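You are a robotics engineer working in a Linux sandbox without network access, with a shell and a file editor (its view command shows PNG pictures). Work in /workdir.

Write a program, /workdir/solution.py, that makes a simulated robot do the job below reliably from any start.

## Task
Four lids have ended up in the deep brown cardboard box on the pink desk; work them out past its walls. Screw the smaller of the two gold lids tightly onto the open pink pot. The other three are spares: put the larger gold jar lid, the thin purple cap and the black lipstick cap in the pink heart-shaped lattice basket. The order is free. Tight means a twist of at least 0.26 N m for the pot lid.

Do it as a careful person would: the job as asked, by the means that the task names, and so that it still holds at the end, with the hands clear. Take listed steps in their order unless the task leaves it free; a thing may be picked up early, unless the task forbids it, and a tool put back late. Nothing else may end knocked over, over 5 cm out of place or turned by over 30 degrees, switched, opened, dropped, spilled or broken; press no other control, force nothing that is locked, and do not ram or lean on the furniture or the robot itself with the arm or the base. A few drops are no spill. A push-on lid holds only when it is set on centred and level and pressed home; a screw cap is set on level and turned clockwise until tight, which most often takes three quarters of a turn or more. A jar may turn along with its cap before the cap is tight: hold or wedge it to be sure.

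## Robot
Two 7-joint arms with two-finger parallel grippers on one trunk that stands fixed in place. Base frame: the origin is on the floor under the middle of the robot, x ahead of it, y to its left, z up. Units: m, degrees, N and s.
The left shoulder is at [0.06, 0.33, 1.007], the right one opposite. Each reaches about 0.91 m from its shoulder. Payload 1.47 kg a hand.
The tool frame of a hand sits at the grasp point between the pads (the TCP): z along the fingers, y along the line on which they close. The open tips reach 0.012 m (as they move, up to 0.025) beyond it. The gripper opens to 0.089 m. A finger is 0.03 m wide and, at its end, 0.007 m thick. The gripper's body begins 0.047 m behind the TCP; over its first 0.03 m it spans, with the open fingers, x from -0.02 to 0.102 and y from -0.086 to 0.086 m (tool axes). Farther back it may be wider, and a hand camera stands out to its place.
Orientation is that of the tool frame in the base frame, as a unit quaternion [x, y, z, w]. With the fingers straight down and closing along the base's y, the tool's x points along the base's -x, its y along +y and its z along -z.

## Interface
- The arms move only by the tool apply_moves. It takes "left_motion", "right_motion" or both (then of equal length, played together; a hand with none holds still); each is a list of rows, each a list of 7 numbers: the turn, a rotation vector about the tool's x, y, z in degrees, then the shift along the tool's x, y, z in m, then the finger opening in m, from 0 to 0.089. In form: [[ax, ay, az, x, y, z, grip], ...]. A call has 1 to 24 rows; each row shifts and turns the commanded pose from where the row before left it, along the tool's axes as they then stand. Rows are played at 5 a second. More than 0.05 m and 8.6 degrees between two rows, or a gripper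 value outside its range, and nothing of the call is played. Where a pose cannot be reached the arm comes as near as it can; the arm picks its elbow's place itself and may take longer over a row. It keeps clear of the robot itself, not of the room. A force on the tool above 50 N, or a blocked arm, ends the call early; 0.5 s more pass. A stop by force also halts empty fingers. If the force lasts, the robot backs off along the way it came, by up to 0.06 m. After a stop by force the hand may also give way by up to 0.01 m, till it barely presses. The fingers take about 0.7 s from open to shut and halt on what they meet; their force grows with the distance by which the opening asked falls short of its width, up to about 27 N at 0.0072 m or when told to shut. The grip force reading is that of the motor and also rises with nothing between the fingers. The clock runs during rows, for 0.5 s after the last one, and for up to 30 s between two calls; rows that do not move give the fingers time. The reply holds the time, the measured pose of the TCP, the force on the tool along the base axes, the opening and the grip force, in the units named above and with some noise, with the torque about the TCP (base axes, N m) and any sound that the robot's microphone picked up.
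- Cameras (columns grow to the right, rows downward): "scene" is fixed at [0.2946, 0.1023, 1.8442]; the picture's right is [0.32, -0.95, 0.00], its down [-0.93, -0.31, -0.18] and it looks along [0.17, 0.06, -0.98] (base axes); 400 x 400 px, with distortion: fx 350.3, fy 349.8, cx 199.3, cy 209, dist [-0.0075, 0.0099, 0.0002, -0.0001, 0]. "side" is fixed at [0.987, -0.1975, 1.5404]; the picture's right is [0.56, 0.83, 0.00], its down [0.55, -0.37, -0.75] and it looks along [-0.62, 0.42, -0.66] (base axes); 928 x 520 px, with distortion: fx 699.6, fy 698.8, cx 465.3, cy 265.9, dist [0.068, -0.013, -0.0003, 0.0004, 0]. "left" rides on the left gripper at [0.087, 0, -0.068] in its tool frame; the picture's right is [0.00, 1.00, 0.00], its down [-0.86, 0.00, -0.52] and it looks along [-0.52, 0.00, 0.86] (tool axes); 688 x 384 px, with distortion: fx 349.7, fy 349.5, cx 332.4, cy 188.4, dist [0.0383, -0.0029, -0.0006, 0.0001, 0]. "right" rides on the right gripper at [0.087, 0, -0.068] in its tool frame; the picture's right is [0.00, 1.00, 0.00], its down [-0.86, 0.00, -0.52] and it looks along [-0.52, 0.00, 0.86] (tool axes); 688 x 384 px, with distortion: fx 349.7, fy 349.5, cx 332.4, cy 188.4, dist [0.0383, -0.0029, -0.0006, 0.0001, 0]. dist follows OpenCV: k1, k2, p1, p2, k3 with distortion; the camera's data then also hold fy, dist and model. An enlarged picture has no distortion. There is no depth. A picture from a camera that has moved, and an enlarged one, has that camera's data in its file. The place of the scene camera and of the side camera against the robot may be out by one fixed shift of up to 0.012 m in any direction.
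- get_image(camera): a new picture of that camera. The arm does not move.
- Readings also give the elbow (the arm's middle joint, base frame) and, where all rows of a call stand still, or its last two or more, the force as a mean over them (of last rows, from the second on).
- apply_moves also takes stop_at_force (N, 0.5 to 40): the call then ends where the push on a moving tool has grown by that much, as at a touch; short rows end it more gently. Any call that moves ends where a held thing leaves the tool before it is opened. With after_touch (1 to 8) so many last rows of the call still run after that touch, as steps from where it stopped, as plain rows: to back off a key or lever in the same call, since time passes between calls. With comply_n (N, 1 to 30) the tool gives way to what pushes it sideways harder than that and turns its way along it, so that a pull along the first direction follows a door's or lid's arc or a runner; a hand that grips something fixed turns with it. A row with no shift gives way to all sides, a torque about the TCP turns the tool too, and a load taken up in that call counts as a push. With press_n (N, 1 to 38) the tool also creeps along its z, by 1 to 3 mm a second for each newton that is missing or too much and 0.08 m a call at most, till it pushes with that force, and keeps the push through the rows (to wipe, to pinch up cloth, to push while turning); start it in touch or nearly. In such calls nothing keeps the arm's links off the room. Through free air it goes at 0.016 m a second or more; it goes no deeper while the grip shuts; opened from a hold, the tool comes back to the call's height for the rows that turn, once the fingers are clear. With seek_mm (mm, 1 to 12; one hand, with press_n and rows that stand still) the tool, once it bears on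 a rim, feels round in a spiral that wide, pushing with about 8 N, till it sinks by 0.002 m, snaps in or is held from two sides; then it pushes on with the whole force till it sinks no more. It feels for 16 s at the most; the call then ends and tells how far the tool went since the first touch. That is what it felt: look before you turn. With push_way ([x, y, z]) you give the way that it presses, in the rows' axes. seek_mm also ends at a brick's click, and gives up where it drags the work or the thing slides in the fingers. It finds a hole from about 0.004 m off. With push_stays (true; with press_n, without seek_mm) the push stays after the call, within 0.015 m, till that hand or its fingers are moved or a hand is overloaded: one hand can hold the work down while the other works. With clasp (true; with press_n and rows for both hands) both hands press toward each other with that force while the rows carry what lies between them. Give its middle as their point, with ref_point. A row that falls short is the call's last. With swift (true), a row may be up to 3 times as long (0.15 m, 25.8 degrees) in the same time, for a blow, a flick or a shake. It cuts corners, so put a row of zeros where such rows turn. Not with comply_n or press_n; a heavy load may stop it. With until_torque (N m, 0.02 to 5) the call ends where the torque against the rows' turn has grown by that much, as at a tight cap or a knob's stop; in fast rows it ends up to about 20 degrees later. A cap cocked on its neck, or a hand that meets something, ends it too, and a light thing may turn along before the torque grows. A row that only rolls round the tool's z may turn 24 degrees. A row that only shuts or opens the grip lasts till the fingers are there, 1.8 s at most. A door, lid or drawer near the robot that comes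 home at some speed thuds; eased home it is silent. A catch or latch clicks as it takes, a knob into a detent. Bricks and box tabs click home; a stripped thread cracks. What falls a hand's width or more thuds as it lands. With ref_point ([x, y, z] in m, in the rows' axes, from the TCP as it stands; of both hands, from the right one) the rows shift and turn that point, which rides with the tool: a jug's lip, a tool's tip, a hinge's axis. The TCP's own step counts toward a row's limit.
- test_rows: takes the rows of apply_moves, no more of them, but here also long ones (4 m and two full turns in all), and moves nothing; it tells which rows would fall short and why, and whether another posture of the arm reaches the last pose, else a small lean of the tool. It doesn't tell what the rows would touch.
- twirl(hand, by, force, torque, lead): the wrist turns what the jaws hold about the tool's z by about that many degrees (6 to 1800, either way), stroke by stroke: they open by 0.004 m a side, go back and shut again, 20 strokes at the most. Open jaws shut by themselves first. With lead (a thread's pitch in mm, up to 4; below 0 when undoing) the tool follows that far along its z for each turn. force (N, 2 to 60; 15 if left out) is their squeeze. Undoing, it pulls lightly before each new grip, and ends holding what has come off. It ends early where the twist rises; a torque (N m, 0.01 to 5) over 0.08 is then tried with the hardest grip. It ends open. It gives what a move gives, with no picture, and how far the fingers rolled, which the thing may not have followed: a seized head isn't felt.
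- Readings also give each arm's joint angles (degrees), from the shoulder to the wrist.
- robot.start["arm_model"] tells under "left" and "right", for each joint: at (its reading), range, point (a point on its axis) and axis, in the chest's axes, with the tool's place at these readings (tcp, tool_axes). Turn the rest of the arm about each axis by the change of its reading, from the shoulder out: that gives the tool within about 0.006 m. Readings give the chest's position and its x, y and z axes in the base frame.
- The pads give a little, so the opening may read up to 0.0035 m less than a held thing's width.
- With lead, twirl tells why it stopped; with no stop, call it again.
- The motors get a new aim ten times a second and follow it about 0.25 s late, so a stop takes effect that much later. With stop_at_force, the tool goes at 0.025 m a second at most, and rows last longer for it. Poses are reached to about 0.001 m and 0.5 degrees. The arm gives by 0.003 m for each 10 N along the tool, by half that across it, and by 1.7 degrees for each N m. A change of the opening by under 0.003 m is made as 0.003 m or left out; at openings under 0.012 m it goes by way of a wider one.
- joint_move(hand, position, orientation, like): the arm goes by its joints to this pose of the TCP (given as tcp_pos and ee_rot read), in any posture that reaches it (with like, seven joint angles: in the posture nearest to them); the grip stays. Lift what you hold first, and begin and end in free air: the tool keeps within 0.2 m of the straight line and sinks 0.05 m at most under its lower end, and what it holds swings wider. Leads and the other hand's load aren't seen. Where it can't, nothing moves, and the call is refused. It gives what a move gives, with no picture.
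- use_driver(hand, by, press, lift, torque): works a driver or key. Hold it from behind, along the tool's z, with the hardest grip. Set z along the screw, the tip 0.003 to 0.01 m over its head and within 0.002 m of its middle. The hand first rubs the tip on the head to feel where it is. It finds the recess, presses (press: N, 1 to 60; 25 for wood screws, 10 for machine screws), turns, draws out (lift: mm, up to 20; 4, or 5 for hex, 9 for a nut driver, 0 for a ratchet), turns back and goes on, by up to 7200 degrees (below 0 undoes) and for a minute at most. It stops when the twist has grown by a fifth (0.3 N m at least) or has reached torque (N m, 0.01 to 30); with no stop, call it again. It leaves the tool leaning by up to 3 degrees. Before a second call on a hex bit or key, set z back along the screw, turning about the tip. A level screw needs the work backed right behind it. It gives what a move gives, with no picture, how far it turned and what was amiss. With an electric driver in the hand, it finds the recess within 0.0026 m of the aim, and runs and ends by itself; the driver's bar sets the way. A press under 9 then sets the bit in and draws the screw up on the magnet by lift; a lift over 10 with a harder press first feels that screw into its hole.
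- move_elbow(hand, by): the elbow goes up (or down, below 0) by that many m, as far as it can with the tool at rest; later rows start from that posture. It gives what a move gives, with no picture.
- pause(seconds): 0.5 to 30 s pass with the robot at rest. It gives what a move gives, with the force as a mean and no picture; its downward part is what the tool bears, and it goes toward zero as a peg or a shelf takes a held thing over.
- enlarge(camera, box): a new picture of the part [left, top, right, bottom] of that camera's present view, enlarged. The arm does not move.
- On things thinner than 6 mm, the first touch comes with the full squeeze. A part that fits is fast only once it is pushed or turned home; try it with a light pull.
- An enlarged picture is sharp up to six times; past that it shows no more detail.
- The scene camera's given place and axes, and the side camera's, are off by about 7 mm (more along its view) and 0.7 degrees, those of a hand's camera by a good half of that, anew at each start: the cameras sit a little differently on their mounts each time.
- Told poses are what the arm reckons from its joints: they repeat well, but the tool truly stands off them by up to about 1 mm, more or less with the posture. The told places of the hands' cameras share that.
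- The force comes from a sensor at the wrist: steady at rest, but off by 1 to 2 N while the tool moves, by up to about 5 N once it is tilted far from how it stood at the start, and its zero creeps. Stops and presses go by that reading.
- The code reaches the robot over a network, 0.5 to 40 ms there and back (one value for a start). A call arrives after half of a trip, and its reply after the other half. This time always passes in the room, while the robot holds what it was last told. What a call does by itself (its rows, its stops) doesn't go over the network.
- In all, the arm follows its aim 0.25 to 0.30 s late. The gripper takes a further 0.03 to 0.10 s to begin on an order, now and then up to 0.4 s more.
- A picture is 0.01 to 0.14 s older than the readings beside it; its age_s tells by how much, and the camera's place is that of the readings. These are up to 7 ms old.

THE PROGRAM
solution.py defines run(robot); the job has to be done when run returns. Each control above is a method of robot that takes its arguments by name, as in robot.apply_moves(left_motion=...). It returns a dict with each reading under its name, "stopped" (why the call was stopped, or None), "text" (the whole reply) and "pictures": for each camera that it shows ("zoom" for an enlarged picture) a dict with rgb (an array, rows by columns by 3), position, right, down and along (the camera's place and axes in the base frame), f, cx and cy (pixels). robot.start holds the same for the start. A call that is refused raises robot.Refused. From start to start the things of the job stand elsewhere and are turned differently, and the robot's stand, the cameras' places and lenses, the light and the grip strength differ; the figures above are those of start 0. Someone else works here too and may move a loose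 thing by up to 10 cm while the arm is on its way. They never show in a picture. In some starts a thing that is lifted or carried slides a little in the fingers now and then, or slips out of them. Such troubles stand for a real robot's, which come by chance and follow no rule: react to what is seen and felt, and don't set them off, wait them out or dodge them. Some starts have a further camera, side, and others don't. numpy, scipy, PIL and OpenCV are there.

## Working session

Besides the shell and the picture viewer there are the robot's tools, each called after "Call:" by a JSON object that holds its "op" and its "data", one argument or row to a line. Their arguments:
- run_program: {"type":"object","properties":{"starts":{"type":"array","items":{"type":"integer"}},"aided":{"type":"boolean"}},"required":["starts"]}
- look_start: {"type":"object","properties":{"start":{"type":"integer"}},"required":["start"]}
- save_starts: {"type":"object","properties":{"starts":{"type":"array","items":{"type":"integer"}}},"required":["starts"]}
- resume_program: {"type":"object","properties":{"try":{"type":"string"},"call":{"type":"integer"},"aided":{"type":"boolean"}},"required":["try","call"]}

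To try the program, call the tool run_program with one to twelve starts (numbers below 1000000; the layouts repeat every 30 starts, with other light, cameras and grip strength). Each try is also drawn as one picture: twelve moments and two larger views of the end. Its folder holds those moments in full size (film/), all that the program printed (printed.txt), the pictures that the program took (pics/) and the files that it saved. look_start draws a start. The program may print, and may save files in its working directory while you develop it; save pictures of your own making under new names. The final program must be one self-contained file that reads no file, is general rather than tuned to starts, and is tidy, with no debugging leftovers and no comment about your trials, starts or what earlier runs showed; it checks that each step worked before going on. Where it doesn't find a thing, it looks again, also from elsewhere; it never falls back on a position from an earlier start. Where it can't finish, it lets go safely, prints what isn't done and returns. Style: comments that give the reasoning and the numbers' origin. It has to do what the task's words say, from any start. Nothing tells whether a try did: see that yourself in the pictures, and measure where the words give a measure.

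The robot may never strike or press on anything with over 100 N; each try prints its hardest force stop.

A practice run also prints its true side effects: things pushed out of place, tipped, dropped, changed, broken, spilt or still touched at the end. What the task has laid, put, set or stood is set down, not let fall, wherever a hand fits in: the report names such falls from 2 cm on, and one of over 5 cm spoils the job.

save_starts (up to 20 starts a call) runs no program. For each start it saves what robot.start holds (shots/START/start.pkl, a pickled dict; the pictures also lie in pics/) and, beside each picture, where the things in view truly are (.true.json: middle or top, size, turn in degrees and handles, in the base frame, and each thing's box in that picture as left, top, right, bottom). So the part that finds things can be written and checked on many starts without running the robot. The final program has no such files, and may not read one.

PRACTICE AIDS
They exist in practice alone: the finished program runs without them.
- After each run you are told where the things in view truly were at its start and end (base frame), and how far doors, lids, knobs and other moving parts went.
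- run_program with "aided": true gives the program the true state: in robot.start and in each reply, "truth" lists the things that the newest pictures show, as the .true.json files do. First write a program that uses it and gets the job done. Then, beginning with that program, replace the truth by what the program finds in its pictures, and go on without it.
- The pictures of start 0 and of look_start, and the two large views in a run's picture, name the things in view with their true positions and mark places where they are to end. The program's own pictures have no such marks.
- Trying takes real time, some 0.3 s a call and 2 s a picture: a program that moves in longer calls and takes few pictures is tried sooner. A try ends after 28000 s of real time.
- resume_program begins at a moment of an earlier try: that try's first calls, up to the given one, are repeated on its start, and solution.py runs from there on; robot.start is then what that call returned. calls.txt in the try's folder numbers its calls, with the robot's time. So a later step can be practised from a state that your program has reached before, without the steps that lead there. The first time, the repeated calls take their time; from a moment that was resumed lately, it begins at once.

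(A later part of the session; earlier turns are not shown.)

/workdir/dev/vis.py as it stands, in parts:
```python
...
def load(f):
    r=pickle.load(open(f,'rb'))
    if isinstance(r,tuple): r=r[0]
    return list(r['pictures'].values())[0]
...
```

```bash
cd /workdir; for r in 008 009; do echo "== $r"; sed -n '/^def run/,$p' runs/${r}_start0/solution.py; cat runs/${r}_start0/printed.txt | cut -c1-330 | head -14; done; tail -22 runs/006_start0/printed.txt | cut -c1-200 | head -20; python3 - <<'E'
import pickle
d=pickle.load(open('/workdir/shots/0/start.pkl','rb'))
print(d.keys()); print(d['arm_model']['left'])
E
```

```text
== 008
def run(robot):
    b=B.__new__(B);b.r=robot;h='right'
    for i in range(3):
        r=robot.apply_moves(right_motion=[[0,0,12,0,0,0,0]]*5,press_n=[15,32,32][i],until_torque=0.35)
        print(brief(r,h),yaws(b,h))
    for i in range(13):
        r=robot.apply_moves(right_motion=[[0,0,4,0,0,0,0]]*2+[[0]*7]*2,press_n=32,until_torque=0.35)
        print(brief(r,h),yaws(b,h) if i%3==0 or r['stopped'] else '')
        if r['stopped'] or r['right_wrist_torque'][2]>.5: break
    print(yaws(b,h))
p [0.3977, -0.0857, 0.8324] F [-3.9, -4.2, 15.2] T [-0.11, 0.15, 0.06] w 0.0605 J7 -56.2 [] [('rose', [0.398, -0.086, 0.797], 96.0, 0), ('pot ', [0.398, -0.086, 0.819], -113.0, 0)]
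p [0.4017, -0.0815, 0.8206] F [0.4, 1.3, 19.4] T [0.01, 0.02, 0.15] w 0.06 J7 2.5 [] [('rose', [0.401, -0.082, 0.797], 60.0, 0), ('pot ', [0.401, -0.082, 0.818], -175.0, 0)]
p [0.4021, -0.0832, 0.8052] F [1.3, -1.0, 19.0] T [-0.31, 0.14, 0.21] w 0.0591 J7 60.5 [] [('rose', [0.402, -0.083, 0.797], 21.0, 0), ('pot ', [0.402, -0.083, 0.818], 124.0, 0)]
p [0.4022, -0.0828, 0.7967] F [0.3, -2.8, 25.1] T [-0.3, 0.25, 0.26] w 0.0591 J7 66.8 [] [('rose', [0.402, -0.083, 0.797], 14.0, 0), ('pot ', [0.402, -0.083, 0.818], 117.0, 0)]
p [0.4042, -0.084, 0.7966] F [1.9, -5.4, 31.8] T [-0.48, 0.49, 0.48] w 0.0591 J7 73.5 [] 
p [0.4051, -0.0859, 0.7966] F [3.4, -7.7, 32.2] T [-0.46, 0.52, 0.57] w 0.0591 J7 81.2 [] 
[('rose', [0.405, -0.086, 0.797], -1.0, 0), ('pot ', [0.405, -0.086, 0.818], 101.0, 0)]
== 009
def run(robot):
    b=B(robot);h='right'
    r=robot.apply_moves(right_motion=[[0,0,10,0,0,0,0]]*2,press_n=11);print(brief(r,h))
    r=robot.apply_moves(right_motion=[[0,0,11,0,0,0,0]]*24,press_n=11,until_torque=0.05)
    print(brief(r,h),yaws(b,h));b.last=r
    p,R=b.pose(h)
    b.go(h,p,R,.075,hold=2)
    b.go(h,p+[0,0,.03],R)
    for k in range(2): b.go(h,p+[0,0,.03],Rz(90*(k+1))@R,.038)
    R=b.pose(h)[1]
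    b.go(h,p+[0,0,.005],R,stop_at_force=4)
    r=robot.apply_moves(right_motion=[[0,0,0,0,0,0,.038]]*6,press_n=37);print(brief(r,h),yaws(b,h))
    for i in range(13):
        r=robot.apply_moves(right_motion=[[0,0,3,0,0,0,.038]]*3+[[0,0,0,0,0,0,.038]]*2,press_n=37)
        print(brief(r,h),yaws(b,h))
        if r['stopped'] or r['right_wrist_torque'][2]>.5: break
p [0.3978, -0.0857, 0.8331] F [-2.1, -2.2, 10.7] T [-0.15, 0.14, 0.05] w 0.0605 J7 -95.4 []
p [0.3986, -0.0843, 0.8303] F [0.2, -0.7, 0.3] T [-0.02, -0.01, -0.01] w 0.0605 J7 135.8 ['stopped in row 23 (right hand): the torque grew by the amount asked; the commanded pose is'] [('rose', [0.399, -0.085, 0.797], 93.0, 0), ('pot ', [0.399, -0.085, 0.817], 54.0, 0)]
right go [ 0.3986 -0.0843  0.8303] err [-0.1  0.2  0. ] 0.0 stop None F [0.2, 0.1, -0.2] T [-0.02, 0.03, 0.0] w 0.0752 0.1 J [62.3, 3.3, -26.3, 138.6, 2.4, 38.2, 135.8] t 32.1 []
right go [ 0.3986 -0.0843  0.8603] err [ 0.   0.8 -0.7] 0.0 stop None F [0.1, 0.1, 0.1] T [-0.01, 0.01, 0.0] w 0.0752 0.1 J [62.1, -0.7, -26.1, 137.0, -0.4, 43.3, 138.0] t 33.6 []
right go [ 0.3986 -0.0843  0.8603] err [ 0.2 -0.4  0.2] 0.3 stop None F [0.0, 0.0, 0.0] T [0.01, 0.0, 0.0] w 0.0384 0.1 J [59.6, -0.7, -23.7, 136.8, -0.1, 43.9, 47.3] t 36.6 []
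right go [ 0.3986 -0.0843  0.8603] err [ 0.2 -0.6  0.2] 0.4 stop None F [0.1, 0.1, 0.0] T [-0.02, 0.01, 0.0] w 0.0384 0.1 J [57.3, -0.7, -21.4, 136.7, -0.4, 44.0, -41.9] t 39.5 []
right go [ 0.3986 -0.0843  0.8353] err [-0.1 -1.  13.2] 0.2 stop stopped in row 1 (right hand): the force on the tool changed by as much as was asked; the commanded pose now lies on the row's line, as far along as the tool got F [-0.1, -0.1, 0.6] T [-0.03, 0.01, 0.0] w 0.0384 0.1 J [57.1, 0.9, -21.2, 137.4, 0.4, 41.9, -42.3] t 4
p [0.4017, -0.0828, 0.8479] F [-8.1, -7.7, 38.0] T [-0.36, 0.56, 0.07] w 0.034 J7 -43.1 [] [('rose', [0.399, -0.083, 0.797], 93.0, 0), ('pot ', [0.399, -0.083, 0.817], 54.0, 0)]
p [0.4037, -0.0813, 0.8432] F [-2.2, -2.7, 28.2] T [-0.19, 0.11, 0.02] w 0.0453 J7 -34.5 [] [('rose', [0.4, -0.083, 0.797], 93.0, 0), ('pot ', [0.4, -0.083, 0.817], 48.0, 0)]
p [0.4043, -0.0799, 0.8331] F [2.6, 2.1, 21.1] T [-0.04, 0.03, 0.0] w 0.0481 J7 -26.0 [] [('rose', [0.4, -0.083, 0.797], 92.0, 0), ('pot ', [0.4, -0.083, 0.817], 48.0, 0)]
p [0.4026, -0.0811, 0.8063] F [3.1, 3.4, 8.9] T [-0.07, 0.06, 0.01] w 0.0725 J7 -18.8 [] [('rose', [0.399, -0.083, 0.797], 92.0, 0), ('pot ', [0.399, -0.083, 0.817], 48.0, 0)]
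p [0.4035, -0.08, 0.8] F [-5.3, -4.0, 36.5] T [-0.01, 0.01, 0.12] w 0.0768 J7 -10.7 [] [('rose', [0.399, -0.083, 0.797], 92.0, 0), ('pot ', [0.399, -0.083, 0.817], 47.0, 0)]
p [0.4044, -0.0785, 0.7984] F [-4.4, -2.5, 37.9] T [-0.08, -0.02, 0.12] w 0.0812 J7 -2.4 [] [('rose', [0.4, -0.083, 0.797], 91.0, 0), ('pot ', [0.4, -0.083, 0.817], 47.0, 0)]
p [0.4057, -0.0762, 0.7961] F [-1.0, 1.9, 36.9] T [-0.25, 0.05, 0.17] w 0.0872 J7 6.5 [] [('rose', [0.4, -0.083, 0.797], 91.0, 0), ('pot ', [0.4, -0.083, 0.817], 46.0, 0)]
right go [ 0.595 -0.035  0.83 ] err [ 0.6 -1.2  0.2] 0.3 stop None F [0.1, 0.0, 0.1] T [0.0, 0.02, 0.0] w 0.0 21.1 J [49.4, 38.4, -26.2, 90.0, 18.9, 56.1, -117.2] t 5.3 []
right go [ 0.595 -0.035  0.81 ] err [ 0.1 -1.   7.6] 0.4 stop stopped in row 1 (right hand): the force on the tool changed by as much as was asked; the commanded pose now lies on the row's line, as fa
right go [ 0.5951 -0.036   0.8176] err [0.8 0.4 0. ] 0.3 stop None F [-2.5, -0.9, 6.5] T [-0.06, 0.03, 0.0] w 0.0 20.9 J [48.5, 39.3, -25.0, 90.5, 19.5, 54.5, -118.2] t 8.1 []
right go [ 0.5659 -0.0206  0.8176] err [ 1.4 -1.6  0. ] 0.3 stop None F [2.2, -2.2, 6.2] T [0.01, -0.01, 0.0] w 0.0 20.5 J [51.9, 35.8, -24.9, 96.3, 18.3, 51.7, -115.4] t 9.8 []
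right go [ 0.5673 -0.0222  0.8976] err [-2.6  0.6 -4. ] 0.4 stop None F [0.0, -0.1, -0.5] T [0.01, 0.02, 0.0] w 0.0 21.7 J [52.3, 29.6, -25.8, 92.3, 14.1, 61.6, -112.1] t 10.7 []
right go [ 0.57  -0.025  0.9  ] err [0.9 1.6 0.2] 0.3 stop None F [0.0, 0.2, -0.1] T [-0.04, 0.01, 0.0] w 0.0736 0.0 J [52.5, 30.2, -27.0, 90.5, 14.9, 63.0, -103.5] t 12.3 []
[0.58, -0.029, 0.786]
right go [ 0.58  -0.029  0.815] err [ 0.1 -1.   0.1] 0.4 stop None F [0.2, 0.1, 0.1] T [-0.02, 0.04, 0.01] w 0.0736 0.0 J [50.9, 37.4, -25.6, 94.4, 19.3, 52.3, -106.7] t 13.8 []
right go [ 0.58  -0.029  0.8  ] err [0.3 0.3 0.1] 0.4 stop None F [0.1, 0.0, 0.1] T [-0.01, 0.02, 0.0] w 0.0736 0.0 J [50.2, 39.1, -24.6, 93.8, 19.6, 51.6, -107.3] t 15.4 []
right go [ 0.58  -0.029  0.8  ] err [-0.2 -0.1  0.6] 0.3 stop None F [-1.4, -0.3, 2.5] T [-0.04, 0.12, 0.0] w 0.0607 26.6 J [50.4, 38.8, -24.7, 94.4, 19.7, 51.0, -106.7] t 16.9 []
right go [ 0.58  -0.029  0.92 ] err [-0.5 -0.1 -0.7] 0.3 stop None F [0.0, 0.1, -0.1] T [-0.02, 0.0, 0.0] w 0.0605 24.9 J [52.9, 30.3, -29.4, 87.8, 15.9, 65.8, -104.8] t 18.5 []
right go [ 0.397 -0.086  0.92 ] err [0.1 0.9 0.2] 0.4 stop None F [0.0, 0.1, -0.1] T [-0.01, 0.0, 0.0] w 0.0605 25.1 J [61.8, -7.6, -25.2, 132.6, -3.9, 54.2, -110.6] t 20.4 []
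right go [ 0.397 -0.086  0.85 ] err [ 0. -1.  0.] 0.3 stop None F [0.2, 0.0, 0.1] T [0.0, 0.03, 0.0] w 0.0605 24.9 J [61.1, 0.1, -25.1, 138.0, -0.5, 41.9, -113.8] t 21.8 []
   truth {'name': 'rose balm pot', 'centre': [0.397, -0.086, 0.797], 'size': [0.06, 0.06, 0.044], 'yaw': 96.0, 'tilt': 0, 'foot_top_z': [0.775, 0.819]}
   truth {'name': 'pot lid', 'centre': [0.397, -0.087, 0.836], 'size': [0.061, 0.061, 0.014], 'yaw': -54.0, 'tilt': 0, 'foot_top_z': [0.829, 0.843]}
right go [ 0.397 -0.086  0.82 ] err [ 0.4  0.1 13.3] 0.3 stop stopped in row 1 (right hand): the force on the tool changed by as much as was asked; the commanded pose now lies on the row's line, as fa
 p [0.3974, -0.0859, 0.8333] F [-0.1, -0.2, 0.7] T [-0.04, 0.04, 0.0] w 0.0605 24.8 J7 -115.0 stop stopped in row 1 (right hand): the force on the tool changed by as much as was asked; the commanded p
   truth {'name': 'rose balm pot', 'centre': [0.397, -0.086, 0.797], 'size': [0.06, 0.06, 0.044], 'yaw': 96.0, 'tilt': 0, 'foot_top_z': [0.775, 0.819]}
   truth {'name': 'pot lid', 'centre': [0.397, -0.086, 0.819], 'size': [0.061, 0.061, 0.014], 'yaw': -54.0, 'tilt': 0, 'foot_top_z': [0.812, 0.827]}
 p [0.3975, -0.0858, 0.8332] F [-3.1, -2.4, 9.2] T [-0.12, 0.11, 0.0] w 0.0605 24.9 J7 -115.1 stop None ["right joints allow a turn about the tool's z of: [290.0, -60.0]"] t 24.7
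dict_keys(['stopped', 'text', 'time', 'left_tcp_pos', 'left_ee_rot', 'left_wrist_force', 'left_wrist_torque', 'left_gripper_width', 'left_gripper_force', 'left_joint angles', 'left_elbow', 'right_tcp_pos', 'right_ee_rot', 'right_wrist_force', 'right_wrist_torque', 'right_gripper_width', 'right_gripper_force', 'right_joint angles', 'right_elbow', 'chest position', 'chest axes', 'pictures', 'arm_model'])
{'at': [54.67, -35.77, -19.56, 121.67, -11.37, 92.47, -141.86], 'range': [[-175.0, 175.0], [-116.0, 118.0], [-175.0, 175.0], [-3.0, 181.0], [-175.0, 175.0], [-95.0, 178.0], [-175.0, 175.0]], 'point': [[0.06, 0.33, 0.0], [0.06, 0.33, 0.0], [-0.039, 0.4697, 0.2377], [-0.0015, 0.4471, 0.2667], [0.2746, 0.2499, 0.3572], [0.2746, 0.2499, 0.3572], [0.3345, 0.2032, 0.2602]], 'axis': [[0.0, 0.0, -1.0], [0.8158, 0.5783, 0.0], [0.338, -0.4768, -0.8114], [0.6117, 0.7665, -0.1956], [-0.7862, 0.6165, -0.0427], [0.617, 0.787, 0.0014], [-0.0006, -0.0013, 1.0]], 'slides': [False, False, False, False, False, False, False], 'tcp': [0.3345, 0.2034, 0.1104], 'tool_axes': [[-1.0, -0.0007, -0.0006], [-0.0007, 1.0, 0.0013], [0.0006, 0.0013, -1.0]]}
```

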